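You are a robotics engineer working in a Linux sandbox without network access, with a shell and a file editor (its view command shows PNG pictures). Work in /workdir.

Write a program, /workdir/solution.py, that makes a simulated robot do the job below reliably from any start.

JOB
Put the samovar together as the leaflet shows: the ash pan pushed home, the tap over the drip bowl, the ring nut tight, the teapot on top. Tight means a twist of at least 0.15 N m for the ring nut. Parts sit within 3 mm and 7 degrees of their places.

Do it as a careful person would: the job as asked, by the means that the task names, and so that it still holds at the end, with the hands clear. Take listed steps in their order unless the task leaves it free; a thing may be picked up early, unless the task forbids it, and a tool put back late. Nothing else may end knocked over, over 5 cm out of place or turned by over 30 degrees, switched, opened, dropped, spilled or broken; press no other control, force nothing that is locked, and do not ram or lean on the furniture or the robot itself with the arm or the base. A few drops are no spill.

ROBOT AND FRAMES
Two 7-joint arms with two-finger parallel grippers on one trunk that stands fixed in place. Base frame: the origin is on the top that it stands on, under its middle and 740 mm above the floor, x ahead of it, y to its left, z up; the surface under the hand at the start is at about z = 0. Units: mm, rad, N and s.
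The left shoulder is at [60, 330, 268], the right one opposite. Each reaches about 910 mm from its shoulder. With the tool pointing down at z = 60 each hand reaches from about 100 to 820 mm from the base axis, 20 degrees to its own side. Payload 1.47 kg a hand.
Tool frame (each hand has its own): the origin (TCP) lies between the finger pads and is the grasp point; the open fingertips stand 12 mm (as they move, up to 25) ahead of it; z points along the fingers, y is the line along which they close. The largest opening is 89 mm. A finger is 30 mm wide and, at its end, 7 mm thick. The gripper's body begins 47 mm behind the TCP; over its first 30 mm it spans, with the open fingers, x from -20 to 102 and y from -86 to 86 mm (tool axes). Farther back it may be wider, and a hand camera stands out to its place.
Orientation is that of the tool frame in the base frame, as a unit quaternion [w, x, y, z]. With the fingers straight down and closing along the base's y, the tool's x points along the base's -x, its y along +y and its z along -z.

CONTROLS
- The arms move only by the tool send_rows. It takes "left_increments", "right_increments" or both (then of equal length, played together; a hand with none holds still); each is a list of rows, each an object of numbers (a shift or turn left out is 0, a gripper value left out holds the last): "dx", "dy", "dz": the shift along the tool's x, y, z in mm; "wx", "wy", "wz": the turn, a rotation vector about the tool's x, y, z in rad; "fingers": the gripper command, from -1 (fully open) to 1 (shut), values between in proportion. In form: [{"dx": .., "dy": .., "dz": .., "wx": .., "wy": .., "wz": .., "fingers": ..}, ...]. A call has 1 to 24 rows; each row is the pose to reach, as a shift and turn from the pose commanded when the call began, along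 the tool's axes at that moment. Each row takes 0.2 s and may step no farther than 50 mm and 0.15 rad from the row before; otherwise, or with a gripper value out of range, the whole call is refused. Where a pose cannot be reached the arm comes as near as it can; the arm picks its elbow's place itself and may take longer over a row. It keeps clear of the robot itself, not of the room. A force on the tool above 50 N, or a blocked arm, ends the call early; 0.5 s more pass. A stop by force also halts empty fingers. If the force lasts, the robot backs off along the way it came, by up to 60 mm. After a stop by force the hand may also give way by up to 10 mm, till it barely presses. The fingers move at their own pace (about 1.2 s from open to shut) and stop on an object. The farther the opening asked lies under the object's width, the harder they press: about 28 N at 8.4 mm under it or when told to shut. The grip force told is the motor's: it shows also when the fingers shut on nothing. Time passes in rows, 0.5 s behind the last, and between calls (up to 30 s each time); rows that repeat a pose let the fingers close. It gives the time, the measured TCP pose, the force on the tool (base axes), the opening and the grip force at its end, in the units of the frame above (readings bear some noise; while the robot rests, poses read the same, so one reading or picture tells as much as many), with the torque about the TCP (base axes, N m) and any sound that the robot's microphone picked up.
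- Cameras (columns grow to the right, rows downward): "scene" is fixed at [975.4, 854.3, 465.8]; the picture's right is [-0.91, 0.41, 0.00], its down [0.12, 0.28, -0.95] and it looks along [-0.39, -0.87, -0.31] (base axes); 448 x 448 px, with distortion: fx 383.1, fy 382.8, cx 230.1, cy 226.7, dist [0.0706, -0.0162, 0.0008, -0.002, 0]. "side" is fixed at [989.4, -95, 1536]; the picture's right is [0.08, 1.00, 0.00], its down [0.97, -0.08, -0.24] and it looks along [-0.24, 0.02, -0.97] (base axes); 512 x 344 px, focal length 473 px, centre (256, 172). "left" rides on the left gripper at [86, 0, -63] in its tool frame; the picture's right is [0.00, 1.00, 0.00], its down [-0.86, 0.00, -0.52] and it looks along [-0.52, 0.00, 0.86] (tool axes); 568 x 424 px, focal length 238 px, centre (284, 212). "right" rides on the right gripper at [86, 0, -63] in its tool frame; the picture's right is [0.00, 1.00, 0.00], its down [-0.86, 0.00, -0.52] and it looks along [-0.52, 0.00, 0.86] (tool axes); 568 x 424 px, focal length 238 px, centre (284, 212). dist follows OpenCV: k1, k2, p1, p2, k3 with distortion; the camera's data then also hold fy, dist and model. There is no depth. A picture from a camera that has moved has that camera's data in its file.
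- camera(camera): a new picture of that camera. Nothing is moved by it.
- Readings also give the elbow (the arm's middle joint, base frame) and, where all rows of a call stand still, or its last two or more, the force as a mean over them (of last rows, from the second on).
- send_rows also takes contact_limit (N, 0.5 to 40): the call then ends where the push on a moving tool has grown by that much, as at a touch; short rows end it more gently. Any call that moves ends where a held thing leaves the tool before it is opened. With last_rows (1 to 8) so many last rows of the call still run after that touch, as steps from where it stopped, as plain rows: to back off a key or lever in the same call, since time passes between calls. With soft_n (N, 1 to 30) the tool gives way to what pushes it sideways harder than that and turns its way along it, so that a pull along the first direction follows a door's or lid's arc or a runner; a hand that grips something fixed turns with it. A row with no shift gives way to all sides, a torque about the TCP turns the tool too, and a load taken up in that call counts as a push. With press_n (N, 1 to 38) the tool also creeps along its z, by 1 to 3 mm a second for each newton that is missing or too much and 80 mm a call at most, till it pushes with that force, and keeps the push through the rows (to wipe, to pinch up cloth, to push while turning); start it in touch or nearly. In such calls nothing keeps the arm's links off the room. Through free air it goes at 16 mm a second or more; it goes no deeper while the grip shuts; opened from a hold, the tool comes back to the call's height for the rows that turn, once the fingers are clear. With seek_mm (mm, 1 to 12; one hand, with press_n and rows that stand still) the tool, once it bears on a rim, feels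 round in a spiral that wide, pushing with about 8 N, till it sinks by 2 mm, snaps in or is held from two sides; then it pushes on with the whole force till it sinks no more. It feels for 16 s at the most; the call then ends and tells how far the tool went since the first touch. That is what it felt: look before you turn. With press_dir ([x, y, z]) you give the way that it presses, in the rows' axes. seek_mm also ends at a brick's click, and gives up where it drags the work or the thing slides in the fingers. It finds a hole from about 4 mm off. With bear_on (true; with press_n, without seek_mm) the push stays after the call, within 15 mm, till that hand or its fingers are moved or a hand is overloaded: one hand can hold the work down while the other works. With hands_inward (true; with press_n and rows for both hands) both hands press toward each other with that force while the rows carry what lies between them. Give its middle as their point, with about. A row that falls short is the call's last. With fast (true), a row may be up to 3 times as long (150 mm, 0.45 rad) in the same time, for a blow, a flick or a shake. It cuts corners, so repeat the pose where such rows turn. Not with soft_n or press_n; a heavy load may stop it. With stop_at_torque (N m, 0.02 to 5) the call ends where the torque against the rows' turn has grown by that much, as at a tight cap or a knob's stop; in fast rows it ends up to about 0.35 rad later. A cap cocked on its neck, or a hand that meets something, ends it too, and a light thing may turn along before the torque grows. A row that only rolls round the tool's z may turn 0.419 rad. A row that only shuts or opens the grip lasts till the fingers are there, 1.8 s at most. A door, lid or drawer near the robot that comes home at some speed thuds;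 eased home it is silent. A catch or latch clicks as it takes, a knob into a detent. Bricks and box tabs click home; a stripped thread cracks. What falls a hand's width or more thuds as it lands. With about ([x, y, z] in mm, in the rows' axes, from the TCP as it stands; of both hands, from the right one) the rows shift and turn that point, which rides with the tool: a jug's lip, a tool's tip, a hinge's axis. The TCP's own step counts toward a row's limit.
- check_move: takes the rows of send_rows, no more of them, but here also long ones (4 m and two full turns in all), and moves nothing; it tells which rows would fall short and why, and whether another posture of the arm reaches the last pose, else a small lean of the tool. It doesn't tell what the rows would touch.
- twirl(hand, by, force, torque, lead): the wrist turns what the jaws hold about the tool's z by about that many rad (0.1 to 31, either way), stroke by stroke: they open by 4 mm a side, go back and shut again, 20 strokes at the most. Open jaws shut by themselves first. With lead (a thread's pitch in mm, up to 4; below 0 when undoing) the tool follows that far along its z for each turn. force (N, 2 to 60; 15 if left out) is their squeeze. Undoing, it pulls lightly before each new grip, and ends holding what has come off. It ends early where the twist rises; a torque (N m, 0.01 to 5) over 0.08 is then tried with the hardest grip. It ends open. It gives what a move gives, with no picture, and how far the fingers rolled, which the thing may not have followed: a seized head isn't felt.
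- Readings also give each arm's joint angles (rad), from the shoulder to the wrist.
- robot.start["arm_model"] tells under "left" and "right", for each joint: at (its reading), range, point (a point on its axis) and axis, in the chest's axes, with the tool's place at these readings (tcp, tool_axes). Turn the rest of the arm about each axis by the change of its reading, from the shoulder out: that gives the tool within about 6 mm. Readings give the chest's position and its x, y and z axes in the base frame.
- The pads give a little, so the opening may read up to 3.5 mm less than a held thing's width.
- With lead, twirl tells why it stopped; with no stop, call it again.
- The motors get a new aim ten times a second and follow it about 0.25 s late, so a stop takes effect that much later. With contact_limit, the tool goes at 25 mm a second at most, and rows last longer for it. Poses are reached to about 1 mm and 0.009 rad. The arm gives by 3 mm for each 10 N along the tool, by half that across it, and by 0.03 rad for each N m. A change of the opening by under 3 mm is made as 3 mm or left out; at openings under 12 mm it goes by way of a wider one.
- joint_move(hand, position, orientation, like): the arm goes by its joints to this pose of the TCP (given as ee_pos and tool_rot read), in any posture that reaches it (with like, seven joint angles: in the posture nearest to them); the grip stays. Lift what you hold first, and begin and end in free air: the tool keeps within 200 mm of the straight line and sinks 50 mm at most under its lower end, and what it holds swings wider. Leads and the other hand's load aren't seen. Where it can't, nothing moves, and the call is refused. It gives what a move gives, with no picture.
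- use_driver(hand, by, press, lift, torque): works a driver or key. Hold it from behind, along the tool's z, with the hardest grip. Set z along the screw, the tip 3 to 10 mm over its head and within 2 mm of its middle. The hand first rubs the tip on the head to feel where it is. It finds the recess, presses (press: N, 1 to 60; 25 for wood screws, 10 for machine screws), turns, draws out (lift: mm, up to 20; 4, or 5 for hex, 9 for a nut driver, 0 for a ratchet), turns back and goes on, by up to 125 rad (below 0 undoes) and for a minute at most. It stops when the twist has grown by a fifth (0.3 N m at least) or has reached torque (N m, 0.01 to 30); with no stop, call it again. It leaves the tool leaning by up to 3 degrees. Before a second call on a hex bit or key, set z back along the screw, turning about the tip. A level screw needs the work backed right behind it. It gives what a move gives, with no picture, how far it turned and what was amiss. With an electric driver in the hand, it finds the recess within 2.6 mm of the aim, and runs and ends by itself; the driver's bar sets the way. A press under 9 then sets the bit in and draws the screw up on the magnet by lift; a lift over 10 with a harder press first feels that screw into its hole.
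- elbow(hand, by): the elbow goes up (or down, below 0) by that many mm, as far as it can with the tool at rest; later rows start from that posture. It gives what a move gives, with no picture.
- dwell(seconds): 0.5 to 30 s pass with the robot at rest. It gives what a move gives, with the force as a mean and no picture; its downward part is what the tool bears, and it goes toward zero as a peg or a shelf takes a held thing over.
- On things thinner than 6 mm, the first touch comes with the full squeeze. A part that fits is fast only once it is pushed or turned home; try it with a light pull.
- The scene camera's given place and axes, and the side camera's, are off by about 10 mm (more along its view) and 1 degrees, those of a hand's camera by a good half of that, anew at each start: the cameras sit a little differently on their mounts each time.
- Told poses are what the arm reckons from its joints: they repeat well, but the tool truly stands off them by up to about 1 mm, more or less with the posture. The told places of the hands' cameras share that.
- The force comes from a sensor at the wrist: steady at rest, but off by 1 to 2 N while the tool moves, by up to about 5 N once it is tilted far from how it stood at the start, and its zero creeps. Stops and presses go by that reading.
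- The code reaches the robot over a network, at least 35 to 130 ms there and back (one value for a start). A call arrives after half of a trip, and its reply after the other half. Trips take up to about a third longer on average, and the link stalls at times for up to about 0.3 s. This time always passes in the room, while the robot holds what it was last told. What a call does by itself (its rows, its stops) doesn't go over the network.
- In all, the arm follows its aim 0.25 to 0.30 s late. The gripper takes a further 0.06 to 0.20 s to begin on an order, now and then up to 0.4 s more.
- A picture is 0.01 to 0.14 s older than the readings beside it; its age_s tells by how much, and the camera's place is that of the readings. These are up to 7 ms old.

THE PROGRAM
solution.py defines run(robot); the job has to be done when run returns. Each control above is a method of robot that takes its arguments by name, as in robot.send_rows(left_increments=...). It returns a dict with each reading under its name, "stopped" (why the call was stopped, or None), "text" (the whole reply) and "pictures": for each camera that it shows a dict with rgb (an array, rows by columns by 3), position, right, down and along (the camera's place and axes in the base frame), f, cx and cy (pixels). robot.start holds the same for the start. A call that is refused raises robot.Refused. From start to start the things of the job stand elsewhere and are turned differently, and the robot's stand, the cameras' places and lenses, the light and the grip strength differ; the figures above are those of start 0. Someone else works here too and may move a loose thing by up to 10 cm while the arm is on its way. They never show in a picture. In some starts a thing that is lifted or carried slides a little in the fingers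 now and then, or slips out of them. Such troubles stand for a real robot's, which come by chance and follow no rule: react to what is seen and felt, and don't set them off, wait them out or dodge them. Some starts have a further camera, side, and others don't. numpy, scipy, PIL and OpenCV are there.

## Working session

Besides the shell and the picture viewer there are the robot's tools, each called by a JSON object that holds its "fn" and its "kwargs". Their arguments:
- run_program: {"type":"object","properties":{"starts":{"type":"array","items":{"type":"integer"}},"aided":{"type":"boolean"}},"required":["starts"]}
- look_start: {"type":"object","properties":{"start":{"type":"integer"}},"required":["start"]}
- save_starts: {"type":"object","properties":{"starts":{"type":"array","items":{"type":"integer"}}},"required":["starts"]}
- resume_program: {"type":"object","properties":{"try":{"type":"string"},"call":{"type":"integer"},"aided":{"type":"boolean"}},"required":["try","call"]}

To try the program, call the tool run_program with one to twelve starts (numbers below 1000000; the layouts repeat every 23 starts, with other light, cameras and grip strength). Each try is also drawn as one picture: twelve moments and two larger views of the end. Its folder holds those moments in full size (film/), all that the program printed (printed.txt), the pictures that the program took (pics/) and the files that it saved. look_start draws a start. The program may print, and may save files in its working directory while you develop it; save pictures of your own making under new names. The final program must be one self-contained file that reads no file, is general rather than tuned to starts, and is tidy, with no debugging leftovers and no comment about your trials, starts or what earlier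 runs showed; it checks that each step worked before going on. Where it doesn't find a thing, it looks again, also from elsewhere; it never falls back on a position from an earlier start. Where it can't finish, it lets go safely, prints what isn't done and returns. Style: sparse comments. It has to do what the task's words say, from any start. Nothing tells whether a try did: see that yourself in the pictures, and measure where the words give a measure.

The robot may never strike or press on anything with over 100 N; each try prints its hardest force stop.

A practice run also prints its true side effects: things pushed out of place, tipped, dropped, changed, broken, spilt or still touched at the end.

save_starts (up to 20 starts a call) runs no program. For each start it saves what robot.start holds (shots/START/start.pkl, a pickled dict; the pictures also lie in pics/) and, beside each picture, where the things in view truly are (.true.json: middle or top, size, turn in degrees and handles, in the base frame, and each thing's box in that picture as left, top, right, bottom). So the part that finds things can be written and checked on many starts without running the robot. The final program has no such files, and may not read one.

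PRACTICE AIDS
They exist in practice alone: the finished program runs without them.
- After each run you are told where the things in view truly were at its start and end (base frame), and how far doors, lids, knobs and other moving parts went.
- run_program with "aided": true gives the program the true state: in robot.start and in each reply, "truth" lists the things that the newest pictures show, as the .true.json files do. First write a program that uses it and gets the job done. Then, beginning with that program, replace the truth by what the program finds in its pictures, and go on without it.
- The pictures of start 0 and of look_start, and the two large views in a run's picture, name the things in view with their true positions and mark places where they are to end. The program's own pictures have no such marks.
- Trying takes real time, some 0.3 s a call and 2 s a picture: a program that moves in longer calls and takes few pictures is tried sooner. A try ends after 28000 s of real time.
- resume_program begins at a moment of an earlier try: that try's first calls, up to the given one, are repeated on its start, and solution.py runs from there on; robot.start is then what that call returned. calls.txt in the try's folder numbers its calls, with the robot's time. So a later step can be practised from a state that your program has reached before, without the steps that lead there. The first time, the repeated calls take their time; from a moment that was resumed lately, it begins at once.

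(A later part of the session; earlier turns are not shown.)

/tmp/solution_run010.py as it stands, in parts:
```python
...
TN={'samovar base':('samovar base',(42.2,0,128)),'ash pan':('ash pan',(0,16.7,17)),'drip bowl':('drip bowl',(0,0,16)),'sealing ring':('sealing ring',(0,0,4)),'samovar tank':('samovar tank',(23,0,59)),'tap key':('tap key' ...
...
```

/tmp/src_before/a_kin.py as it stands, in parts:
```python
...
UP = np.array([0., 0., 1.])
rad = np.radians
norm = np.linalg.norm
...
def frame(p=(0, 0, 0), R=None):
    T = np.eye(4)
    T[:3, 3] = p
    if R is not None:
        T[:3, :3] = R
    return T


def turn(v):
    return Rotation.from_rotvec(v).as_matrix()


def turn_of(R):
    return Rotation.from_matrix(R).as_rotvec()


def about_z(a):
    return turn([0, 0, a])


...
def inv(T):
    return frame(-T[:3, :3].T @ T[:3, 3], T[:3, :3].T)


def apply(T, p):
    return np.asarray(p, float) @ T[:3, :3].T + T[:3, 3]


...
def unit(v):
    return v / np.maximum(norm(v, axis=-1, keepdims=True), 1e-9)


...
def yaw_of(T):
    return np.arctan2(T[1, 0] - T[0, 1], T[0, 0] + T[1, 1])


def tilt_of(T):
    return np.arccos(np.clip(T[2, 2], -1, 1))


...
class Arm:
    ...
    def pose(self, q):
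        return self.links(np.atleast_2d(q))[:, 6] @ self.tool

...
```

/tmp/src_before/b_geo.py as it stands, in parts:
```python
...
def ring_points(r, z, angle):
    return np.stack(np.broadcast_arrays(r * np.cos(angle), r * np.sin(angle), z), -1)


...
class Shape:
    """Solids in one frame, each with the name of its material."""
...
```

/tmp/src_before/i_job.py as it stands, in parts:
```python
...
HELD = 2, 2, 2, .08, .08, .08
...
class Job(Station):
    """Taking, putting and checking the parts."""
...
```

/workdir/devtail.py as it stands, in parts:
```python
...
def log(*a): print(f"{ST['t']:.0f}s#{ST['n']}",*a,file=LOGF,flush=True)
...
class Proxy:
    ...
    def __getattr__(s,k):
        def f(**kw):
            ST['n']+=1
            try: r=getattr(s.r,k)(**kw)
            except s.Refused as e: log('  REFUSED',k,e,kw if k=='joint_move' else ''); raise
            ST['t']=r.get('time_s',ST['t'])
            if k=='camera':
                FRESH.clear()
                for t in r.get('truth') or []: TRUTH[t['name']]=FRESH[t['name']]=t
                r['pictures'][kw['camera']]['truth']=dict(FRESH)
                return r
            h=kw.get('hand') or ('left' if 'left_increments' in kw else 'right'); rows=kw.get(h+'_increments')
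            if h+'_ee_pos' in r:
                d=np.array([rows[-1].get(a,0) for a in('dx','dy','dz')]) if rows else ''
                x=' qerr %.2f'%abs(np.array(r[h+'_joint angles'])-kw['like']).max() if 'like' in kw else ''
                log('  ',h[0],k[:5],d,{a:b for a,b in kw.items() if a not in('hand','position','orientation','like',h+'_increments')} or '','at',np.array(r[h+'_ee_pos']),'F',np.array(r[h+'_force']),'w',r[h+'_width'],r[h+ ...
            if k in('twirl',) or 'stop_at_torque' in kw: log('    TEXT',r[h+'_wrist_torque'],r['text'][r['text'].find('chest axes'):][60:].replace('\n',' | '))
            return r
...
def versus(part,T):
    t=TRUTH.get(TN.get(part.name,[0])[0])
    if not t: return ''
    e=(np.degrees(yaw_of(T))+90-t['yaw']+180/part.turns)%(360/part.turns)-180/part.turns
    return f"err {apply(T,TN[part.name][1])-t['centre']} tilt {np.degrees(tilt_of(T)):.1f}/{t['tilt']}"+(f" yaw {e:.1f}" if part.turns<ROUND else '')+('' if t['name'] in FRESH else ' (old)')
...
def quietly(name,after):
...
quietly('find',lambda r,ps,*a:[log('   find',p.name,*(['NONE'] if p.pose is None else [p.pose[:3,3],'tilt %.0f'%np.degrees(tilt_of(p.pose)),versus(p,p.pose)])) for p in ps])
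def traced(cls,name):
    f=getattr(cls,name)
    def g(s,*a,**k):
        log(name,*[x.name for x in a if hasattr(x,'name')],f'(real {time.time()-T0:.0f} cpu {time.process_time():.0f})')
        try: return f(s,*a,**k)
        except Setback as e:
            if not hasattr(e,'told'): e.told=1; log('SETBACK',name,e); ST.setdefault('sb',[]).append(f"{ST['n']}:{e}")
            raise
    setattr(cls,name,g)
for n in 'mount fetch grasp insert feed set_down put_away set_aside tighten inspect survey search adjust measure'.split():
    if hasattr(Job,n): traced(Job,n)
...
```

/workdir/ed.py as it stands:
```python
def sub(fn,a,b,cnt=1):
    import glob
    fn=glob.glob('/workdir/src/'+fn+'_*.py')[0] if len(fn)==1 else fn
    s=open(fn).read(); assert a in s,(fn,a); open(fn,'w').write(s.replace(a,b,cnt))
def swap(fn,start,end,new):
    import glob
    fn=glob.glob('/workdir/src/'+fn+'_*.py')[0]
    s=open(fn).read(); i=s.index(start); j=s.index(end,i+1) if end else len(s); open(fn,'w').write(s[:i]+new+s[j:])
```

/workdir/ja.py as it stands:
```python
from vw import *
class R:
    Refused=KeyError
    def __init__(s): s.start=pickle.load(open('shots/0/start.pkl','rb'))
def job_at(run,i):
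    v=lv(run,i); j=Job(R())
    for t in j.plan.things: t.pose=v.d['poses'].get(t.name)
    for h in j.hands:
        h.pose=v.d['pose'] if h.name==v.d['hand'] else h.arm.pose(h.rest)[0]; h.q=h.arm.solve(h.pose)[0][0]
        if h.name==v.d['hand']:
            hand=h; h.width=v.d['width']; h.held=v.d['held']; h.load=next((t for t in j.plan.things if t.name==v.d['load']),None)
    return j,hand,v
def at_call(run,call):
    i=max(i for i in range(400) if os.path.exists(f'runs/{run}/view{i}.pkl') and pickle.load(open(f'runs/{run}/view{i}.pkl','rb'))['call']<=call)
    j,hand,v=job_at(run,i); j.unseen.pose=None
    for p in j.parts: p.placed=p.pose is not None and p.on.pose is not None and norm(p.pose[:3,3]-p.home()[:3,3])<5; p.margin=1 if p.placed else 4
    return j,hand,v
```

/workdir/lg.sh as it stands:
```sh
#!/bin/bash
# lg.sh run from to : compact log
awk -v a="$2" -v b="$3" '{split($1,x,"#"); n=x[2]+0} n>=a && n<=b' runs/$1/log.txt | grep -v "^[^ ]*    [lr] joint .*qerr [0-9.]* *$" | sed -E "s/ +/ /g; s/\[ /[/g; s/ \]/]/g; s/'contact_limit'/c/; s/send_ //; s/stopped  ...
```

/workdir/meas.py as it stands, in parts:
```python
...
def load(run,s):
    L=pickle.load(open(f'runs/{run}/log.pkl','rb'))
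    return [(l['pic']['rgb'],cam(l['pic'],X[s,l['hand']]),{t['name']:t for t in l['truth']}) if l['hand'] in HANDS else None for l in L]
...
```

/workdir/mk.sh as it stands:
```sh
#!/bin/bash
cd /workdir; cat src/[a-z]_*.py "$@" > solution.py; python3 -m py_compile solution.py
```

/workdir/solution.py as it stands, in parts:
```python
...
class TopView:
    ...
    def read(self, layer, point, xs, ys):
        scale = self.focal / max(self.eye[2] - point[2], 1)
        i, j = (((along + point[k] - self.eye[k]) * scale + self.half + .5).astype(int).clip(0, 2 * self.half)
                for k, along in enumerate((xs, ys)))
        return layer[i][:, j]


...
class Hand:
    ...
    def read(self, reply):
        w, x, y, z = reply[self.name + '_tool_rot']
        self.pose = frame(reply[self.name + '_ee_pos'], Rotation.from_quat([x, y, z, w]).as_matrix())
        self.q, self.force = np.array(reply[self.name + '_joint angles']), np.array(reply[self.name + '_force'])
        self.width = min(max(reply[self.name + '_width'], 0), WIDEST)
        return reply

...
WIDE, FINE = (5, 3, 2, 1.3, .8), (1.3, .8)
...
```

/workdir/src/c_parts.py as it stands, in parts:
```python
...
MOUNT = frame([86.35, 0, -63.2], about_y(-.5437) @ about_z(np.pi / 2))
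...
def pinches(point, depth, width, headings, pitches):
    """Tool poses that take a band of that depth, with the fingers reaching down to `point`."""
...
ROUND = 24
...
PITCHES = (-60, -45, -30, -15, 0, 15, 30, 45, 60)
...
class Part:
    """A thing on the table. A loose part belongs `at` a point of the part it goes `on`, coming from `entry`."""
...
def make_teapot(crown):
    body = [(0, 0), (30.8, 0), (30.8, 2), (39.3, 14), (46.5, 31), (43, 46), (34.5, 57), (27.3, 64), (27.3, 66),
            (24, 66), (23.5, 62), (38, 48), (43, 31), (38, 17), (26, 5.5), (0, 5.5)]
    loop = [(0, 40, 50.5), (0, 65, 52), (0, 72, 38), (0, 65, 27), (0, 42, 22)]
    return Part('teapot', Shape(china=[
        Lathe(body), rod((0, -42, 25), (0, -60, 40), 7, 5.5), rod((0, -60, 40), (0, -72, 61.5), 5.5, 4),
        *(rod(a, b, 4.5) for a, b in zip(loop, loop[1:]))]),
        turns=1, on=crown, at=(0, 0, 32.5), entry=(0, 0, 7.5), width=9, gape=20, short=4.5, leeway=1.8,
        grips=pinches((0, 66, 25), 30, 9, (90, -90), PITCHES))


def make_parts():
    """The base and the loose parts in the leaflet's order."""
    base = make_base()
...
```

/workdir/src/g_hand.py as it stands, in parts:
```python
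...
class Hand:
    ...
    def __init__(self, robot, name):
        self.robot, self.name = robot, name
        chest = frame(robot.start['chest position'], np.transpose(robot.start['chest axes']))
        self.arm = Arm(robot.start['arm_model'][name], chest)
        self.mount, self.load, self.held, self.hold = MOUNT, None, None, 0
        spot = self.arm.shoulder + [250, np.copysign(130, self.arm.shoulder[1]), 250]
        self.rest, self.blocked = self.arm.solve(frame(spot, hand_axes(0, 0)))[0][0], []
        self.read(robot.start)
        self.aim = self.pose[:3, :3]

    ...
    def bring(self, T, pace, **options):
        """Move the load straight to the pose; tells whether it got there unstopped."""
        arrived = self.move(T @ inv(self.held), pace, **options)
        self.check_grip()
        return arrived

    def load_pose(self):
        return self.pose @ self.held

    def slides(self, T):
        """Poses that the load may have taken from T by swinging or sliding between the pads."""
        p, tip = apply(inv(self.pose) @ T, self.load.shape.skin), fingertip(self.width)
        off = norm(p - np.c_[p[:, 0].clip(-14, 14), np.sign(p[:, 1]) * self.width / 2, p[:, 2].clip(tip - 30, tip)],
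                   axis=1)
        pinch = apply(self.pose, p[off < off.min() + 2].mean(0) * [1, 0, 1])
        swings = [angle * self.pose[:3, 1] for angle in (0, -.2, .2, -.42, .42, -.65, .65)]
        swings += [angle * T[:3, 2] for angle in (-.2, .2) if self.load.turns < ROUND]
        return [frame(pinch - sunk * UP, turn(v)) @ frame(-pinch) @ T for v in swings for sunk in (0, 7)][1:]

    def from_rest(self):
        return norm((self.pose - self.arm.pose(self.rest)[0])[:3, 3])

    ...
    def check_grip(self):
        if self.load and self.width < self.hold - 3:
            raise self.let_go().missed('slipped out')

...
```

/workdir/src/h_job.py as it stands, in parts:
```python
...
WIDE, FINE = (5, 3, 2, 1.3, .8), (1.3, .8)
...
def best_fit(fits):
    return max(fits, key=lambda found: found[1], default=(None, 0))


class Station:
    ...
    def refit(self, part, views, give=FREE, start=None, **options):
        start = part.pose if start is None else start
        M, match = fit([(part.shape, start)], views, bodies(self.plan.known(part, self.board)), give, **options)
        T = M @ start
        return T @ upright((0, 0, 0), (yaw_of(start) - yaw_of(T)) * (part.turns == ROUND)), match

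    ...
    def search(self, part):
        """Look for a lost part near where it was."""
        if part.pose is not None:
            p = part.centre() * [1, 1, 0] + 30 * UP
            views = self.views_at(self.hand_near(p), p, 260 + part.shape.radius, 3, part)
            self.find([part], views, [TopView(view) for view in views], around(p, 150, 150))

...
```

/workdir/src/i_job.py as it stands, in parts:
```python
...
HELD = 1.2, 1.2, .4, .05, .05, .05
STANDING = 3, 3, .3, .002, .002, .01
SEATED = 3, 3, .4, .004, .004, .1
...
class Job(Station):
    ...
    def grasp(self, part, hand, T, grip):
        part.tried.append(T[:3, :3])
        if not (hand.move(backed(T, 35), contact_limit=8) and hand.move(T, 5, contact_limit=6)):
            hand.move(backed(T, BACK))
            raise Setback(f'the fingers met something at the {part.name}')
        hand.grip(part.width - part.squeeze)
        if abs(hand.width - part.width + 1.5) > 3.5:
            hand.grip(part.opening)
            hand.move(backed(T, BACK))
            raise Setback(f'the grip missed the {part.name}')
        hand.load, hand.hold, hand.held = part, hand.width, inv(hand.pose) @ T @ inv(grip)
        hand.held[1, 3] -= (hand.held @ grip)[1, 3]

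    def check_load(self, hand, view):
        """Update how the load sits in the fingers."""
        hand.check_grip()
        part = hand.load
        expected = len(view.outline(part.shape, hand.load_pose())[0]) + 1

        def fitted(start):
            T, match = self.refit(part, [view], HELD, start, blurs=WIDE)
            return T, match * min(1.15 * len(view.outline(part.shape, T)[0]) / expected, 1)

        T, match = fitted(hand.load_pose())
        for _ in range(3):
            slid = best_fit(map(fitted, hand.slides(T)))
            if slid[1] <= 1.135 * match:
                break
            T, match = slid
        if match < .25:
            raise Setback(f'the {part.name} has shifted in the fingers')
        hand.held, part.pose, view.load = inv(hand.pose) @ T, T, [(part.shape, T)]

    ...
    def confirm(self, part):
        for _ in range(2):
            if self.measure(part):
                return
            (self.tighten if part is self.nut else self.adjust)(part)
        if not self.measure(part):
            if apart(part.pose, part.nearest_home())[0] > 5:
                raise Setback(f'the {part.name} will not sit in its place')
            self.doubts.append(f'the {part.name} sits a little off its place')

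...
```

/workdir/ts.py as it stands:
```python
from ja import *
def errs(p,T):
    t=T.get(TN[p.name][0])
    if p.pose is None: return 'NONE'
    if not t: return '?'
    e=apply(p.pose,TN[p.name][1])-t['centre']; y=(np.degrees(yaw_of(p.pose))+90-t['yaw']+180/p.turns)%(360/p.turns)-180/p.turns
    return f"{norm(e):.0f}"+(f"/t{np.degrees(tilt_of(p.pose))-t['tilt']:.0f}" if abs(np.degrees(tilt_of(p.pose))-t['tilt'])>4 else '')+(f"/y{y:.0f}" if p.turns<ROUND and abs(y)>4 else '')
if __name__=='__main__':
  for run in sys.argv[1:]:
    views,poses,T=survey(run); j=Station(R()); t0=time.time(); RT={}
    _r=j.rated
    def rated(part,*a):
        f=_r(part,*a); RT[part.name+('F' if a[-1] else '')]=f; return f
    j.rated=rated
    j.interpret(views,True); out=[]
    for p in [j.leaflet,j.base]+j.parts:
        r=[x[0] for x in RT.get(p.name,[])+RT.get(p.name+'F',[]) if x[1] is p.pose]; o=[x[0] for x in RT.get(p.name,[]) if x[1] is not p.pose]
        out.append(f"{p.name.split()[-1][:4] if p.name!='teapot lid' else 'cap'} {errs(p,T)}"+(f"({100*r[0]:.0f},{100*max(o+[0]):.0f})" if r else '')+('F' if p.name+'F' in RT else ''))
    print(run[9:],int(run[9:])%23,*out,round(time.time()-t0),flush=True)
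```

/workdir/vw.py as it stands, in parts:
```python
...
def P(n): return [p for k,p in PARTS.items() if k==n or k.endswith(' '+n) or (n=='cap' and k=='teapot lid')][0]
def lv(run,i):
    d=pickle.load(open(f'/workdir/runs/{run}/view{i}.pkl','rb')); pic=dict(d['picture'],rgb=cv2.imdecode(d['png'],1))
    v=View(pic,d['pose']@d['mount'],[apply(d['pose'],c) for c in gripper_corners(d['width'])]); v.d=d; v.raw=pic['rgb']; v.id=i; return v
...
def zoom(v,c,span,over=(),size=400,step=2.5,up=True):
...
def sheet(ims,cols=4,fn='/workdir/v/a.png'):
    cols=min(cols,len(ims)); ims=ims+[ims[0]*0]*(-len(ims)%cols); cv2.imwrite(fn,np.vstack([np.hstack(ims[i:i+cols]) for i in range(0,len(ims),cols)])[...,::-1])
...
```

```bash
cd /workdir; export OMP_NUM_THREADS=1 OPENBLAS_NUM_THREADS=1; cat > e1.py <<'E'
from ed import *
sub('i',"def fitted(start):\n            T, match = self.refit(part, [view], HELD,","def fitted(start, give=SLID):\n            T, match = self.refit(part, [view], give,")
sub('i',"T, match = fitted(hand.load_pose())","T, match = fitted(hand.load_pose(), HELD)")
sub('i',"STANDING = ","SLID = 4, 4, 4, .1, .1, .1\nSTANDING = ")
E
python3 e1.py; cat > t3.py <<'E'
from ja import *
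IDX=pickle.load(open('idx.pkl','rb'))
J=Job(R()); hand=J.hands[0]; last=None; n=0
def err(part,T,t): return norm(apply(T,TN[part.name][1])-t['centre']),np.degrees(tilt_of(T))-t['tilt']
runs=sorted({d['run'] for d in IDX})[int(sys.argv[1])::2]
for k,d in enumerate(IDX):
    if not d['load'] or d['run'] not in runs or d['load']=='ash pan': last=None; continue
    v=lv(d['run'],d['i'])
    for x in J.plan.things: x.pose=d['poses'].get(x.name)
    J.unseen.pose=None; part=next(x for x in J.plan.things if x.name==d['load'])
    if last!=d['load']: hand.held=d['held'].copy()
    last=d['load']; hand.load=part; hand.pose=d['pose']; hand.width=d['width']; hand.hold=0
    t=(d['truth'] or {}).get(TN[d['load']][0]); s=''
    try: J.check_load(hand,v)
    except Setback: s='SHIFTED'
    if t:
        e=err(part,hand.load_pose(),t); n+=1
        if s or e[0]>4 or abs(e[1])>5: print(d['run'][-4:],d['i'],part.name[-6:],'t',t['tilt'],'e%.0f/%.0f'%e,s,end=' | ')
print(n)
E
(python3 t3.py 0 > o1.txt & python3 t3.py 1 > o2.txt; wait); cat o1.txt o2.txt; cat > t.py <<'E'
from ja import *
ims=[]
for run,i in (('010_start2092',46),('010_start2092',47),('010_start2089',20)):
    v=lv(run,i); p=P('tank'); T=v.d['pose']@v.d['held']; t=v.d['truth']['samovar tank']; print(v.d['load'],t['tilt'],apply(inv(v.d['pose']),t['centre'])-apply(v.d['held'],TN['samovar tank'][1]),t['yaw']-90-np.degrees(yaw_of(T)),v.d['width'])
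    ims.append(zoom(v,apply(T,(0,0,70)),300,[(p.shape,T)],step=8))
sheet(ims,3)
E
python3 t.py
```

```text
2073 106 teapot t 0 e40/36  | 2073 107 teapot t 4 e78/64  | 2073 108 teapot t 4 e78/64  | 2088 128 teapot t 10 e10/-9  | 2088 130 teapot t 14 e4/-2  | 2090 61 ap key t 0 e23/49  | 2090 62 ap key t 0 e25/49  | 2090 63 ap key t 1 e25/48  | 209
2079 53 r tank t 1 e4/-0  | 2089 19 r tank t 3 e8/-0  | 2089 20 r tank t 8 e11/-6  | 2092 47 r tank t 17 e20/-15  | 2092 48 r tank t 18 e18/-15  | 2092 49 r tank t 4 e23/12  | 2092 50 r tank t 5 e22/9  | 2092 95 teapot t 27 e2/6  | 2092 96 teapot t 3 e5/20  | 78
samovar tank 2 [ 0.3 -0.5 -1.6] 2.313759001039026 8.0
samovar tank 17 [ 6.8  7.  18.7] -3.893974710079229 8.0
samovar tank 8 [-2.2  5.9 11.5] -357.86496481616297 8.0
```

View /workdir/v/a.png

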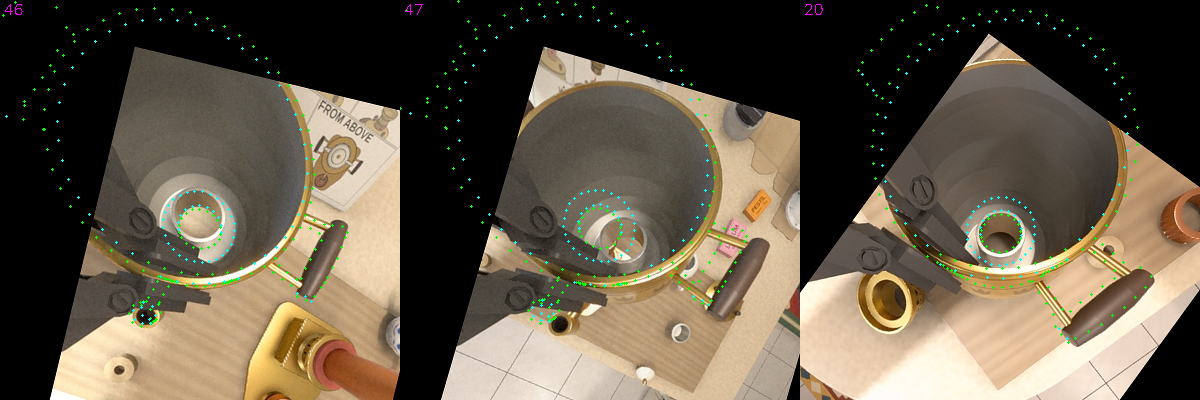

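```bash
cd /workdir; export OMP_NUM_THREADS=1 OPENBLAS_NUM_THREADS=1; cat > t.py <<'E'
from ja import *
IDX=pickle.load(open('idx.pkl','rb')); ims=[]; seen=set()
for d in IDX:
    if d['load']=='teapot':
        c=apply(d['held'],(0,0,33)); 
        if d['run'] not in seen: print(d['run'],d['i'],c,[ (x['i'],(x['truth'] or {}).get('small teapot',{}).get('tilt')) for x in IDX if x['run']==d['run'] and x['load']=='teapot'])
        elif d['run']+'x' not in seen:
            v=lv(d['run'],d['i']); ims.append(cv2.resize(v.raw,(284,212))); seen.add(d['run']+'x')
        seen.add(d['run'])
sheet(ims,4)
E
python3 t.py
```

```text
010_start2073 106 [-66.1  -0.1  17.4] [(106, 0), (107, 4), (108, 4)]
010_start2075 104 [65.9  0.1 17.3] [(104, 0), (105, 0), (106, 0)]
010_start2077 132 [65.6  0.1 16.5] [(132, 0), (133, 4), (134, 2)]
010_start2080 86 [65.7  0.  16.1] [(86, 0), (87, 1), (88, 1)]
010_start2088 128 [-60.3  -0.3  37.5] [(128, 10), (129, 13), (130, 14)]
010_start2090 19 [66.2  0.2 16.7] [(19, 0), (20, 2), (100, 0), (101, 2), (102, 2)]
010_start2092 95 [60.6  0.1 37. ] [(95, 27), (96, 3), (100, 0), (101, 2), (102, 2)]
```

View /workdir/v/a.png

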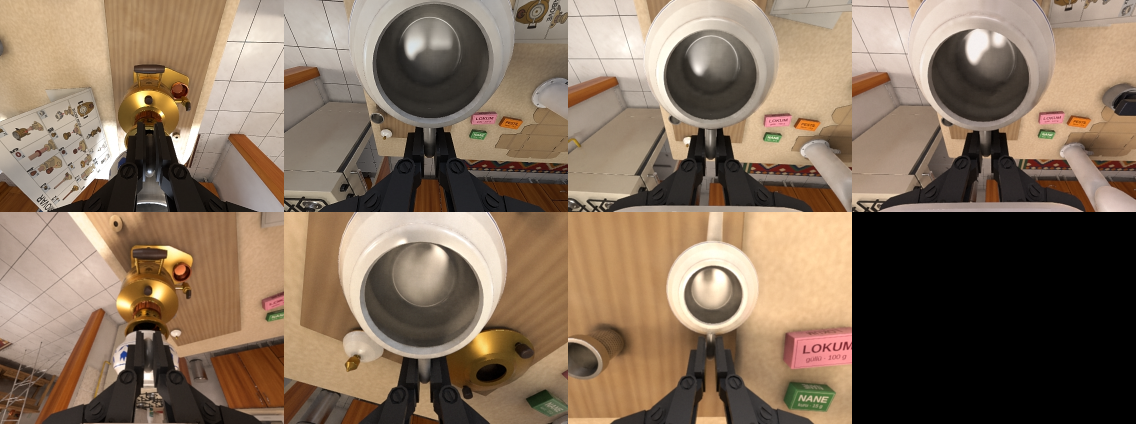

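```bash
cd /workdir; export OMP_NUM_THREADS=1 OPENBLAS_NUM_THREADS=1; cat > e1.py <<'E'
from ed import *
swap('g',"        swings = [angle * self.pose","    def from_rest",'''        droop = np.cross(UP, apply(T, self.load.shape.centre) - pinch)
        swings = [0 * UP] + [angle * unit(droop) for angle in (.15, .3, .48) if norm(droop) > 20]
        moves = list(product(swings, (0, 6, 13)))[1:]
        if self.bumped:
            moves += [(sign * angle * self.pose[:3, 1], 0) for sign, angle in product((-1, 1), (.2, .42, .65))]
            moves += [(angle * T[:3, 2], 0) for angle in (-.2, .2) if self.load.turns < ROUND]
        return [frame(pinch - sunk * UP, turn(swing)) @ frame(-pinch) @ T for swing, sunk in moves]

''')
sub('g',"self.mount, self.load, self.held, self.hold = MOUNT, None, None, 0","self.mount, self.load, self.held, self.hold, self.bumped = MOUNT, None, None, 0, False")
sub('g',"        self.check_grip()\n        return arrived","        self.bumped |= not arrived\n        self.check_grip()\n        return arrived")
sub('i',"        hand.load, hand.hold, hand.held = part, hand.width, inv(hand.pose) @ T @ inv(grip)","        hand.load, hand.hold, hand.held, hand.bumped = part, hand.width, inv(hand.pose) @ T @ inv(grip), False")
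sub('i',"SLID = 4, 4, 4, .1, .1, .1","SLID = 2.5, 2.5, 2.5, .08, .08, .08")
sub('i',"        for _ in range(3):\n            slid","        for _ in range(2):\n            slid")
sub('c',"    return Part('teapot', Shape(china=[","    teapot = Part('teapot', Shape(china=[")
sub('c',"        grips=pinches((0, 66, 25), 30, 9, (90, -90), PITCHES))\n","        grips=pinches((0, 66, 25), 30, 9, (90, -90), PITCHES))\n    # the handle wants the whole pad, and the camera a view of the pot\n    teapot.awkward = 5 * teapot.awkward + 1.2 * (teapot.grips[:, 1, 0] > 0)\n    return teapot\n")
sub('t3.py',"hand.hold=0\n","hand.hold=0; hand.bumped=d['run'].endswith('2070') and d['i']>67 or d['run'].endswith('2092') and d['i'] in(49,50,96)\n")
E
python3 e1.py; (python3 t3.py 0 > o1.txt & python3 t3.py 1 > o2.txt; wait); cat o1.txt o2.txt
```

```text
209
2079 53 r tank t 1 e4/-0  | 2089 19 r tank t 3 e8/-0  | 2092 47 r tank t 17 e20/-15  | 2092 48 r tank t 18 e18/-15  | 2092 49 r tank t 4 e22/12  | 2092 50 r tank t 5 e22/9  | 78
```

```bash
cd /workdir; export OMP_NUM_THREADS=1 OPENBLAS_NUM_THREADS=1; cat > t.py <<'E'
from ja import *
for run,i in (('010_start2092',47),('010_start2089',19),('010_start2089',20)):
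    j,h,v=job_at(run,i); j.unseen.pose=None; p=h.load; t=v.d['truth']['samovar tank']; T0=h.load_pose(); rng=np.random.default_rng(0); fs=[]
    for k in range(16):
        Rr=turn(ring_points(rad(t['tilt']),0,k*np.pi/8))@about_z(rad(t['yaw']-90)); S=frame(t['centre']-Rr@TN[p.name][1],Rr); fs.append(j.refit(p,[v],SLID,S,blurs=WIDE))
    T,m=best_fit(fs); D=T@inv(T0); tcp=h.pose[:3,3]; g=apply(inv(T0),tcp); r=unit((tcp-T0[:3,3])*[1,1,0]); B=np.array([r,np.cross(UP,r),UP])
    print(i,m,'rot(rad,tan,up)',np.degrees(B@turn_of(D[:3,:3])),'tcp moved',B@(apply(D,tcp)-tcp),'tcp in tank',g,'toolz',B@h.pose[:3,2]*10)
    print([(round(j.refit(p,[v],SLID,S,blurs=WIDE)[1],2)) for S in h.slides(T0)])
E
python3 t.py
```

```text
47 0.5141759789980175 rot(rad,tan,up) [16.  -6.5 -4.3] tcp moved [-0.6 -0.3 -6.2] tcp in tank [ 60.2  11.2 117.8] toolz [-0.2  7.  -7.1]
[np.float64(0.3), np.float64(0.27), np.float64(0.27), np.float64(0.22), np.float64(0.21), np.float64(0.21), np.float64(0.19), np.float64(0.19), np.float64(0.14), np.float64(0.15), np.float64(0.14)]
19 0.43481349322507334 rot(rad,tan,up) [ 2.3 -3.2 -0. ] tcp moved [ 0.7 -1.5  1. ] tcp in tank [-60.7 -11.9 117.9] toolz [-0.3  4.9 -8.7]
[np.float64(0.4), np.float64(0.29), np.float64(0.32), np.float64(0.25), np.float64(0.25), np.float64(0.2), np.float64(0.16), np.float64(0.17), np.float64(0.18), np.float64(0.16), np.float64(0.16)]
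20 0.49204984309213173 rot(rad,tan,up) [ 4.1 -6.3  0.7] tcp moved [-1.3  1.5 -1.5] tcp in tank [-59.1 -15.  118.6] toolz [ 0.1  4.9 -8.7]
[np.float64(0.39), np.float64(0.36), np.float64(0.43), np.float64(0.34), np.float64(0.33), np.float64(0.25), np.float64(0.2), np.float64(0.21), np.float64(0.17), np.float64(0.15), np.float64(0.18)]
```

```bash
cd /workdir; export OMP_NUM_THREADS=1 OPENBLAS_NUM_THREADS=1; cat > e1.py <<'E'
from ed import *
sub('g',"        if self.bumped:\n            moves += [(sign * angle * self.pose[:3, 1], 0) for sign, angle in product((-1, 1), (.2, .42, .65))]\n            moves += [(angle * T[:3, 2], 0) for angle in (-.2, .2) if self.load.turns < ROUND]\n",
'''        if self.load.shape.radius > 100:
            moves += [(angle * self.pose[:3, 1] + sag * unit(droop), 3)
                      for angle, sag in product((-.45, -.3, -.15, .15, .3, .45), (0, .1))]
        elif self.bumped:
            moves += [(angle * self.pose[:3, 1], 0) for angle in (-.65, -.42, -.2, .2, .42, .65)]
            moves += [(angle * T[:3, 2], 0) for angle in (-.2, .2) if self.load.turns < ROUND]
''')
E
python3 e1.py; (python3 t3.py 0 > o1.txt & python3 t3.py 1 > o2.txt; wait); cat o1.txt o2.txt; /usr/bin/time -f "%M kB" python3 ts.py 010_start2077 010_start2079 2>&1 | cut -c1-330
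```

```text
209
2079 53 r tank t 1 e4/-0  | 2089 19 r tank t 3 e5/1  | 78
bash: line 188: /usr/bin/time: No such file or directory
```

```bash
cd /workdir; export OMP_NUM_THREADS=1 OPENBLAS_NUM_THREADS=1; sed -i "s/round(time.time()-t0),flush=True)/round(time.time()-t0),'%dMB'%(__import__('resource').getrusage(0).ru_maxrss\/1024),flush=True)/" ts.py; (python3 ts.py 010_start2077 010_start2070 010_start2071 > o1.txt 2>&1 & python3 ts.py 010_start2079 010_start2089 010_start2084 > o2.txt 2>&1; wait); cat o1.txt o2.txt | cut -c1-260
```

```text
2077 7 leaf 1 base 1(77,0)F pan 0(85,0)F bowl 1(66,0)F ring 0(96,0)F tank 1(67,0)F key 1(73,0)F lid 1(87,0)F nut 1(88,0)F crow 1(76,0)F teap 1(86,0)F infu 0(87,0)F cap 1(97,0)F 56 297MB
2070 0 leaf 1 base 2(76,0)F pan 0(80,0)F bowl 1(67,0)F ring 2(81,0)F tank 1(65,0)F key 3(61,0)F lid 0(95,0)F nut 3(80,0)F crow 2(75,0)F teap 1(87,0)F infu 0(72,0)F cap 1(110,0)F 62 304MB
2071 1 leaf 2 base 0(79,0)F pan 1(85,0)F bowl 2(69,0)F ring 1(99,0)F tank 1(67,0)F key 1(69,0)F lid 1(93,0)F nut 1(77,0)F crow 1(74,0)F teap 1(80,0)F infu 1(85,0)F cap 1(101,0)F 63 305MB
2079 9 leaf 2 base 1(74,0)F pan 1(84,0)F bowl 1(72,0)F ring 1(96,0)F tank 2(70,0)F key 1(73,0)F lid 2(76,0)F nut 1(78,0)F crow 1(70,0)F teap 1(72,0)F infu 2(77,0)F cap 2(100,0)F 63 297MB
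2089 19 leaf 0 base 2(73,0)F pan 1(82,0)F bowl 2(74,0)F ring 2(100,0)F tank 1(65,0)F key 1(72,0)F lid 2(93,0)F nut 1(94,0)F crow 3(71,0)F teap 2(86,0)F infu 1(80,0)F cap 1(108,0)F 60 304MB
Traceback (most recent call last):
  File "/workdir/ts.py", line 15, in <module>
    j.interpret(views,True); out=[]
    ~~~~~~~~~~~^^^^^^^^^^^^
  File "/workdir/src/h_job.py", line 202, in interpret
    self.find(missing, views, tops, around(self.board.pose[:3, 3], 260, 560) if first else TABLE)
    ~~~~~~~~~^^^^^^^^^^^^^^^^^^^^^^^^^^^^^^^^^^^^^^^^^^^^^^^^^^^^^^^^^^^^^^^^^^^^^^^^^^^^^^^^^^^^
  File "/workdir/src/h_job.py", line 178, in find
    for rating, T in self.rated(part, views, tops, area, fallen=True):
                     ~~~~~~~~~~^^^^^^^^^^^^^^^^^^^^^^^^^^^^^^^^^^^^^^
TypeError: rated() got an unexpected keyword argument 'fallen'
```

```bash
cd /workdir; export OMP_NUM_THREADS=1 OPENBLAS_NUM_THREADS=1; cat > e1.py <<'E'
from ed import *
sub('ts.py',"def rated(part,*a):\n        f=_r(part,*a); RT[part.name+('F' if a[-1] else '')]=f","def rated(part,*a,**k):\n        f=_r(part,*a,**k); RT[part.name+('F' if k else '')]=f")
sub('devtail.py',"def traced(cls,name):","quietly('check_load',lambda r,h,v:log('   held',h.load.name,v.id,h.load.pose[:3,3],versus(h.load,h.load.pose),'m=%.2f'%ST['job'].refit(h.load,[v],HELD,blurs=FINE)[1] if 0 else ''))\ndef traced(cls,name):")
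sub('devtail.py',"if r['stopped'] and k=='joint_move' else ''","if 'blocked' in (r['stopped'] or '') else ''")
sub('devtail.py',"inspect survey search adjust","inspect survey search locate adjust")
sub('lg.sh',"s/'contact_limit'/c/;","s/'contact_limit'/c/; s/, 'soft_n': 1.5/ s/; s/the force on the tool cha/F/;")
sub('lg.sh',"s/\\(real.*//;","s/\\(real.*//; s/the force on the tool cha/F/;")
E
python3 e1.py; ./mk.sh devtail.py; python3 -m pyflakes solution.py 2>&1 | head; python3 - <<'E'
import ast,builtins
src=open('/workdir/solution.py').read()
import symtable
t=symtable.symtable(src,'s','exec'); g={s.get_name() for s in t.get_symbols() if s.is_assigned() or s.is_imported() or s.is_namespace()}
def walk(t):
    for s in t.get_symbols():
        if s.is_global() and s.get_name() not in g and not hasattr(builtins,s.get_name()): print('undefined',s.get_name(),t.get_name())
    for c in t.get_children(): walk(c)
walk(t)
E
grep -n "before\b" src/*.py | cut -c1-150
```

```text
python3.13: No module named pyflakes
src/a_kin.py:5:lowered by feel and checked before the next one is taken.
src/b_geo.py:15:        self.before = np.roll(self.normal, 1, 0)
src/b_geo.py:16:        self.sharp = (self.normal * self.before).sum(1) < .8
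src/b_geo.py:72:        for (r, z), d, n, m, sharp, size in zip(self.a, self.d, self.normal, self.before, self.sharp, self.length):
src/b_geo.py:113:        for a, d, n, m, sharp, size in zip(self.a, self.d, self.normal, self.before, self.sharp, self.length):
src/d_see.py:93:        before, here, after = e[:, :-2], e[:, 1:-1], e[:, 2:]
src/d_see.py:94:        offset = offset[1:-1] + .25 * ((after - before) / np.maximum(2 * here - before - after, 1e-6)).clip(-1, 1)
src/d_see.py:95:        pull = ((here > before) & (here >= after)) * edginess(here) * np.exp(-.5 * (offset / blurred) ** 2)
src/f_plan.py:22:def before(entry, gap):
src/f_plan.py:99:        return self.rate(hand, legs + [(shifted(T, before(entry, HOVER)), part.width, things)])[0]
src/f_plan.py:115:        swept = np.concatenate([carried(shifted(twins, d), part.balls) for d in (0, entry, before(entry, HOVER))], 1)
src/i_job.py:94:        q, _ = hand.arm.solve(shifted(twins, before(entry, HOVER)) @ inv(hand.held))
src/i_job.py:135:            hand.bring(shifted(seen, before(start, 3) + aside), 4, contact_limit=5)
src/i_job.py:144:            hand.bring(shifted(seen, before(entry, HOVER)), 8, contact_limit=8)
src/i_job.py:165:                hand.bring(shifted(seen, before(entry, gap)), 8, contact_limit=8)
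```

```bash
cd /workdir; sed -i -E 's/\bbefore\((entry|start)/standoff(\1/g' src/f_plan.py src/i_job.py; ./mk.sh devtail.py; grep -c standoff solution.py
```

```text
7
```

{"fn": "run_program", "kwargs": {"starts": [3013,3017,3022], "aided": true}}

```text
start 3013: the program ran to its end; ended at 841 s after 452 calls; force stops 0; side effects: none; picture: runs/015_start3013/film.png
truly, at the start (base frame, mm): samovar base middle [593.0, -75.0, 140.0], turned 90.0 degrees; ash pan middle [595.0, 87.0, 29.0], turned 90.0 degrees; drip bowl middle [730.0, 218.0, 28.0], turned -70.0 degrees; sealing ring middle [747.0, -180.0, 16.0], turned 61.0 degrees; samovar tank middle [513.0, -290.0, 71.0], turned 90.0 degrees; tap key middle [705.0, -465.0, 38.0], turned -162.0 degrees; tank lid middle [433.0, 291.0, 27.0], turned 82.0 degrees; samovar crown middle [511.0, -458.0, 32.0], turned 16.0 degrees; small teapot middle [432.0, 124.0, 45.0], turned -89.0 degrees; tea infuser middle [735.0, 129.0, 35.0], turned 125.0 degrees; teapot lid middle [621.0, 184.0, 34.0], turned -75.0 degrees; ring nut middle [756.0, -412.0, 18.0], turned -93.0 degrees; samovar leaflet middle [284.0, -314.0, 133.0], turned 95.0 degrees; samovar board middle [580.0, -75.0, 14.0], turned 90.0 degrees; turkish delight box middle [286.0, 210.0, 11.0], turned -174.0 degrees; dried mint box middle [280.0, 310.0, 9.0], turned 175.0 degrees
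truly, at the end (base frame, mm): samovar base middle [593.0, -75.0, 140.0], turned 90.0 degrees; ash pan middle [551.0, -55.0, 37.0], turned 90.0 degrees; drip bowl middle [654.0, -74.0, 36.0], turned -115.0 degrees; sealing ring middle [550.0, -75.0, 96.0], turned 74.0 degrees; samovar tank middle [573.0, -74.0, 159.0], turned 91.0 degrees; tap key middle [651.0, -73.0, 149.0], turned -89.0 degrees; tank lid middle [551.0, -74.0, 227.0], turned 90.0 degrees; samovar crown middle [551.0, -75.0, 272.0], turned 84.0 degrees; small teapot middle [552.0, -74.0, 317.0], turned 89.0 degrees; tea infuser middle [551.0, -75.0, 337.0], turned 88.0 degrees; teapot lid middle [552.0, -76.0, 375.0], turned -91.0 degrees; ring nut middle [550.0, -75.0, 243.0], turned -43.0 degrees

start 3017: the program ran to its end; ended at 1021 s after 515 calls; force stops 0; side effects: sv key on the floor; picture: runs/015_start3017/film.png
truly, at the start (base frame, mm): samovar base middle [543.0, -75.0, 140.0], turned 90.0 degrees; ash pan middle [535.0, 139.0, 29.0], turned -89.0 degrees; drip bowl middle [376.0, -15.0, 28.0], turned 86.0 degrees; sealing ring middle [681.0, -307.0, 16.0], turned 29.0 degrees; samovar tank middle [463.0, -290.0, 71.0], turned 90.0 degrees; tap key middle [688.0, -36.0, 38.0], turned -59.0 degrees; tank lid middle [416.0, 309.0, 27.0], turned -33.0 degrees; samovar crown middle [459.0, -503.0, 32.0], turned 62.0 degrees; small teapot middle [430.0, 111.0, 45.0], turned 90.0 degrees; tea infuser middle [602.0, 312.0, 35.0], turned 163.0 degrees; teapot lid middle [686.0, 176.0, 34.0], turned 117.0 degrees; ring nut middle [647.0, -423.0, 21.0], turned 168.0 degrees; samovar leaflet middle [235.0, -322.0, 133.0], turned 87.0 degrees; turkish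 delight box middle [236.0, 210.0, 11.0], turned -174.0 degrees; dried mint box middle [230.0, 310.0, 9.0], turned 175.0 degrees; samovar board middle [530.0, -75.0, 14.0], turned 90.0 degrees
truly, at the end (base frame, mm): samovar base middle [543.0, -75.0, 140.0], turned 90.0 degrees; ash pan middle [502.0, -55.0, 37.0], turned 90.0 degrees; drip bowl middle [606.0, -75.0, 36.0], turned 42.0 degrees; sealing ring middle [501.0, -75.0, 96.0], turned 63.0 degrees; samovar tank middle [522.0, -75.0, 159.0], turned 90.0 degrees; tap key middle [750.0, -119.0, -730.0], turned -44.0 degrees; tank lid middle [416.0, 309.0, 27.0], turned -33.0 degrees; samovar crown middle [459.0, -503.0, 32.0], turned 62.0 degrees; small teapot middle [430.0, 111.0, 45.0], turned 90.0 degrees; tea infuser middle [602.0, 312.0, 35.0], turned 163.0 degrees; teapot lid middle [686.0, 176.0, 34.0], turned 117.0 degrees; ring nut middle [647.0, -423.0, 21.0], turned 168.0 degrees
truly, parts that move: big cooker oven dial turns from 0 (shut) to 260 (open) degrees: 0 at the start, 0 to 0 on the way, 0 at the end
Stopped: the tap key was not found. Not done: tap key, tank lid, ring nut, crown, teapot, infuser, teapot lid.

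start 3022: the program ran to its end; ended at 723 s after 387 calls; force stops 0; side effects: none; picture: runs/015_start3022/film.png
truly, at the start (base frame, mm): samovar base middle [593.0, -175.0, 140.0], turned 90.0 degrees; ash pan middle [595.0, -13.0, 29.0], turned 90.0 degrees; drip bowl middle [426.0, -165.0, 28.0], turned 49.0 degrees; sealing ring middle [750.0, -156.0, 14.0], turned -126.0 degrees; samovar tank middle [566.0, -391.0, 71.0], turned -13.0 degrees; tap key middle [720.0, -394.0, 38.0], turned -97.0 degrees; tank lid middle [433.0, 238.0, 23.0], turned 21.0 degrees; samovar crown middle [522.0, -632.0, 20.0], turned 133.0 degrees; small teapot middle [438.0, 29.0, 45.0], turned -4.0 degrees; tea infuser middle [725.0, 126.0, 35.0], turned 72.0 degrees; teapot lid middle [606.0, 130.0, 34.0], turned -166.0 degrees; ring nut middle [699.0, -578.0, 21.0], turned 134.0 degrees; turkish delight box middle [286.0, 110.0, 11.0], turned -174.0 degrees; dried mint box middle [280.0, 210.0, 9.0], turned 175.0 degrees; fruit leather pack middle [155.0, 130.0, 9.0], turned 172.0 degrees; samovar leaflet middle [312.0, -492.0, 81.0], turned 82.0 degrees
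truly, at the end (base frame, mm): samovar base middle [593.0, -175.0, 140.0], turned 90.0 degrees; ash pan middle [549.0, -155.0, 37.0], turned 90.0 degrees; drip bowl middle [655.0, -175.0, 36.0], turned -11.0 degrees; sealing ring middle [550.0, -175.0, 96.0], turned -144.0 degrees; samovar tank middle [572.0, -175.0, 159.0], turned 90.0 degrees; tap key middle [650.0, -175.0, 149.0], turned -90.0 degrees; tank lid middle [550.0, -175.0, 227.0], turned -91.0 degrees; samovar crown middle [550.0, -174.0, 272.0], turned 179.0 degrees; small teapot middle [550.0, -174.0, 317.0], turned 90.0 degrees; tea infuser middle [550.0, -175.0, 337.0], turned 57.0 degrees; teapot lid middle [550.0, -174.0, 375.0], turned 164.0 degrees; ring nut middle [550.0, -175.0, 243.0], turned 178.0 degrees; samovar leaflet middle [312.0, -492.0, 81.0], turned 82.0 degrees
```

```bash
cd /workdir; for r in runs/015*; do echo ${r#runs/015_start} $(tail -1 $r/log.txt | cut -c1-430); done; n=$(grep -m1 "mount tap key" runs/015_start3017/log.txt | sed -E 's/.*#([0-9]+).*/\1/'); ./lg.sh 015_start3017 $n $((n+32)) 160
```

```text
3013 841s#452 END ['260:the ring nut slipped out', '324:the crown slipped out']
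3017 1021s#515 END ['165:the samovar tank slipped out', '178:the samovar tank has moved', '230:the tap key slipped out', '246:the tap key is not in its place', '280:the tap key was not found', '285:the tap key is not in its place', '319:the tap key was not found', '324:the tap key is not in its place', '358:the tap key was not found', '363:the tap key is not in its place', '397:the tap key was not found', '402:the tap key is not in
3022 722s#387 END None
387s#211 sight m=0.61 [-0.5 0.3 -0.] yaw -0.0 err [-0.6 0.1 -0.] tilt 0.0/0 yaw -0.3
387s#211 fit tank [60, 61] m=0.53 [500. -75.9 99.9] err [1. -0.7 -0.1] tilt 0.0/0 yaw 0.6
387s#211 fit tank [60, 61] m=0.52 [498.1 -75.8 99.7] err [0.3 -0.6 -0.8] tilt 1.2/0 yaw 0.6
387s#211 MEASURED tank True [-0.2 -1.2 -0.1] ang 0.9 true [-1.8 -0. 0.] 0 err [1. -0.7 -0.1] tilt 0.0/0 yaw 0.6
387s#211 mount tap key 
387s#211 fetch tap key 
392s#212 inspect tap key left 
400s#217 settle tap key [62, 63] m=0.56 [688.2 -35.3 12.] err [0.2 0.7 0.] tilt 0.0/0 yaw 0.4
404s#219 l [0 0 0] at [677.5 -18.1 146.6] F [-0.3 0.6 -0.2] w 27.6 0.1 
404s#220 settle tap key [62, 63, 64] m=0.56 [688.2 -35.3 12.] err [0.2 0.7 0.] tilt 0.0/0 yaw 0.5
404s#220 fit tap key [64] m=0.57 [688.2 -35.3 12.] err [0.2 0.7 0.] tilt 0.0/0 yaw 0.6
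404s#220 grasp tap key left 
407s#221 l [-0.2 0.3 35.4] {c: 8} at [681.6 -25.7 112.2] F [-0.2 0.6 -0.1] w 27.6 0.0 
409s#222 l [0.5 -0.6 34.5] {c: 6} at [687.5 -33.2 79.1] F [-0.2 0.7 -0.2] w 27.6 0.0 
410s#223 l [0 0 0] at [687.5 -33.2 79.1] F [-0.2 0.7 0.] w 6.0 23.1 
412s#224 l [3.9 -0. -14.5] at [687.4 -33.5 94.1] F [-0.3 0.6 -0.6] w 6.0 23.0 
414s#225 l [11.7 -0.1 -43.4] at [687.3 -33.3 139.1] F [0. 0.7 -0.5] w 6.0 23.6 
414s#226 held tap key 65 [688.3 -34.6 72.3] err [0.5 0.4 0.3] tilt 0.4/1 yaw 0.6 
414s#226 insert left 
416s#227 l joint at [687.7 -33.5 209.7] F [-0.2 0.6 -0.2] w 0.0 19.4 qerr 0.03 stopped (left hand): the held thing left the tool; the commanded pose is now the 
417s#228 l [0 0 0] at [687.7 -33.5 209.5] F [-0.2 0.5 -0.2] w 16.1 0.0 heard: thud, thud
418s#229 l [-0. 0. -25.] at [684.1 -28. 233.8] F [-0.2 0.7 -0.2] w 16.1 0.1 
420s#230 l [0. -0. -45.] at [678. -17.8 276.8] F [-0.2 0.6 -0.3] w 16.1 0.2 
420s#230 SETBACK insert the tap key slipped out
420s#230 mount tap key 
420s#230 locate tap key 
420s#230 search tap key 
440s#239 find tap key NONE
440s#239 measure tap key 
```

```bash
cd /workdir; for r in runs/015*; do grep -o "(real.*" $r/log.txt | tail -1; done; cat > sl.py <<'E'
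import glob,re,sys
for f in sorted(glob.glob('runs/0*/log.txt')):
    if f<'runs/'+(sys.argv[1] if len(sys.argv)>1 else '008'): continue
    L=open(f).read().split('\n')
    for i,l in enumerate(L):
        if 'left the tool' in l:
            g=max(k for k in range(i) if ' grasp ' in L[k]); name=' '.join(L[g].split()[2:4])
            at=re.search(r'at \[(.*?)\]',l)[1].split()
            nxt=next((x for x in L[i:] if re.search(r'(find|found|MEASURED) '+name.split()[0],x)),'')
            print(f[5:8],f.split('start')[1][:4],name,l.split()[2],'at',*[round(float(a)) for a in at],'|',re.sub(r'\s+',' ',nxt)[-88:])
E
python3 sl.py
```

```text
(real 3334 cpu 160)
(real 3111 cpu 424)
(real 2906 cpu 140)Traceback (most recent call last):
  File "/workdir/sl.py", line 7, in <module>
    g=max(k for k in range(i) if ' grasp ' in L[k]); name=' '.join(L[g].split()[2:4])
ValueError: max() iterable argument is empty
```

```bash
cd /workdir; sed -i "s/g=max(k for k in range(i) if ' grasp ' in L\[k\])/g=max([k for k in range(i) if ' grasp ' in L[k]]+[0])/" sl.py; python3 sl.py; grep -h "SETBACK.*slipped" runs/0{08,09,10,15}*/log.txt | wc -l
```

```text
12Traceback (most recent call last):
  File "/workdir/sl.py", line 9, in <module>
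    nxt=next((x for x in L[i:] if re.search(r'(find|found|MEASURED) '+name.split()[0],x)),'')
  File "/workdir/sl.py", line 9, in <genexpr>
    nxt=next((x for x in L[i:] if re.search(r'(find|found|MEASURED) '+name.split()[0],x)),'')
                                  ~~~~~~~~~^^^^^^^^^^^^^^^^^^^^^^^^^^^^^^^^^^^^^^^^^^^^^
    return _compile(pattern, flags).search(string)
           ~~~~~~~~^^^^^^^^^^^^^^^^
    p = _compiler.compile(pattern, flags)
    p = _parser.parse(p, flags)
    p = _parse_sub(source, state, flags & SRE_FLAG_VERBOSE, 0)
    itemsappend(_parse(source, state, verbose, nested + 1,
                ~~~~~~^^^^^^^^^^^^^^^^^^^^^^^^^^^^^^^^^^^^
                       not nested and not items))
                       ^^^^^^^^^^^^^^^^^^^^^^^^^
    raise source.error("missing ), unterminated subpattern",
                       source.tell() - start)
re.PatternError: missing ), unterminated subpattern at position 22
```

```bash
cd /workdir; cat > sl.py <<'E'
import glob,re,sys
for f in sorted(glob.glob('runs/0*/log.txt')):
    if f<'runs/'+(sys.argv[1] if len(sys.argv)>1 else '008'): continue
    L=open(f).read().split('\n')
    for i,l in enumerate(L):
        m=re.search(r'SETBACK \w+ the (.*) slipped out',l)
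        if m:
            k=next((k for k in range(i,0,-1) if 'left the tool' in L[k] or re.search(r' w [\d.]+ (\d\d)',L[k])),i)
            at=re.search(r'at \[(.*?)\]',L[k])[1].split()
            nxt=next((x for x in L[i:] if re.search(r'(find|found|MEASURED) '+m[1],x)),'')
            print(f[5:8],f.split('start')[1][:4],m[1][-9:],L[k].split()[2],'at',*[round(float(a)) for a in at],'|',re.sub(r'\s+',' ',nxt).split(m[1])[-1][:70])
E
python3 sl.py
```

```text
008 1030 infuser send_ at 597 143 88 | 
010 2073 ring nut send_ at 677 -420 98 |  [ 676. -419.9 11.6] tilt 0 err [-0. 1.1 -0.4] tilt 0.0/0
010 2077 drip bowl send_ at 614 66 113 |  [612.9 68.8 11.6] tilt 0 err [-0.1 -0.2 -0.4] tilt 0.0/0
010 2077 teapot send_ at 480 127 122 |  [480.4 77.9 11.1] tilt 0 err [-0.5 -1.1 -0.9] tilt 0.0/0 yaw 0.2
010 2088 ovar base joint at 577 -137 297 |  [ 599.4 -135.4 12.5] tilt 0 err [-1.5 1.8 0.7] tilt 0.3/0 yaw 0.9
010 2088 ring nut send_ at 739 -367 101 |  [ 740.8 -365.8 11.7] tilt 0 err [-0.2 2.2 -0.3] tilt 0.0/0
010 2090 tank lid send_ at 442 332 76 |  [439.1 280.4 12.7] tilt 0 err [0.1 0.4 0.7] tilt 0.0/0 yaw -0.0
010 2092 teapot send_ at 502 85 121 |  [452.5 57.7 12.1] tilt 0 err [-0.5 -1.3 0.1] tilt 0.0/0 yaw 0.2
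015 3013 ring nut send_ at 762 -412 100 |  [ 758.3 -410.2 7.1] tilt 16 err [-0.3 -1.1 -1.2] tilt 15.9/17
015 3013 crown send_ at 510 -459 114 |  [ 511.3 -452.4 12. ] tilt 0 err [-0.7 -0.4 0. ] tilt 0.0/0
015 3017 ovar tank send_ at 379 -301 189 |  [ 407.2 -324.1 12. ] tilt 0 err [ 1.2 -0.4 0. ] tilt 0.0/0 yaw 0.3
015 3017 tap key joint at 688 -34 210 |  NONE
```

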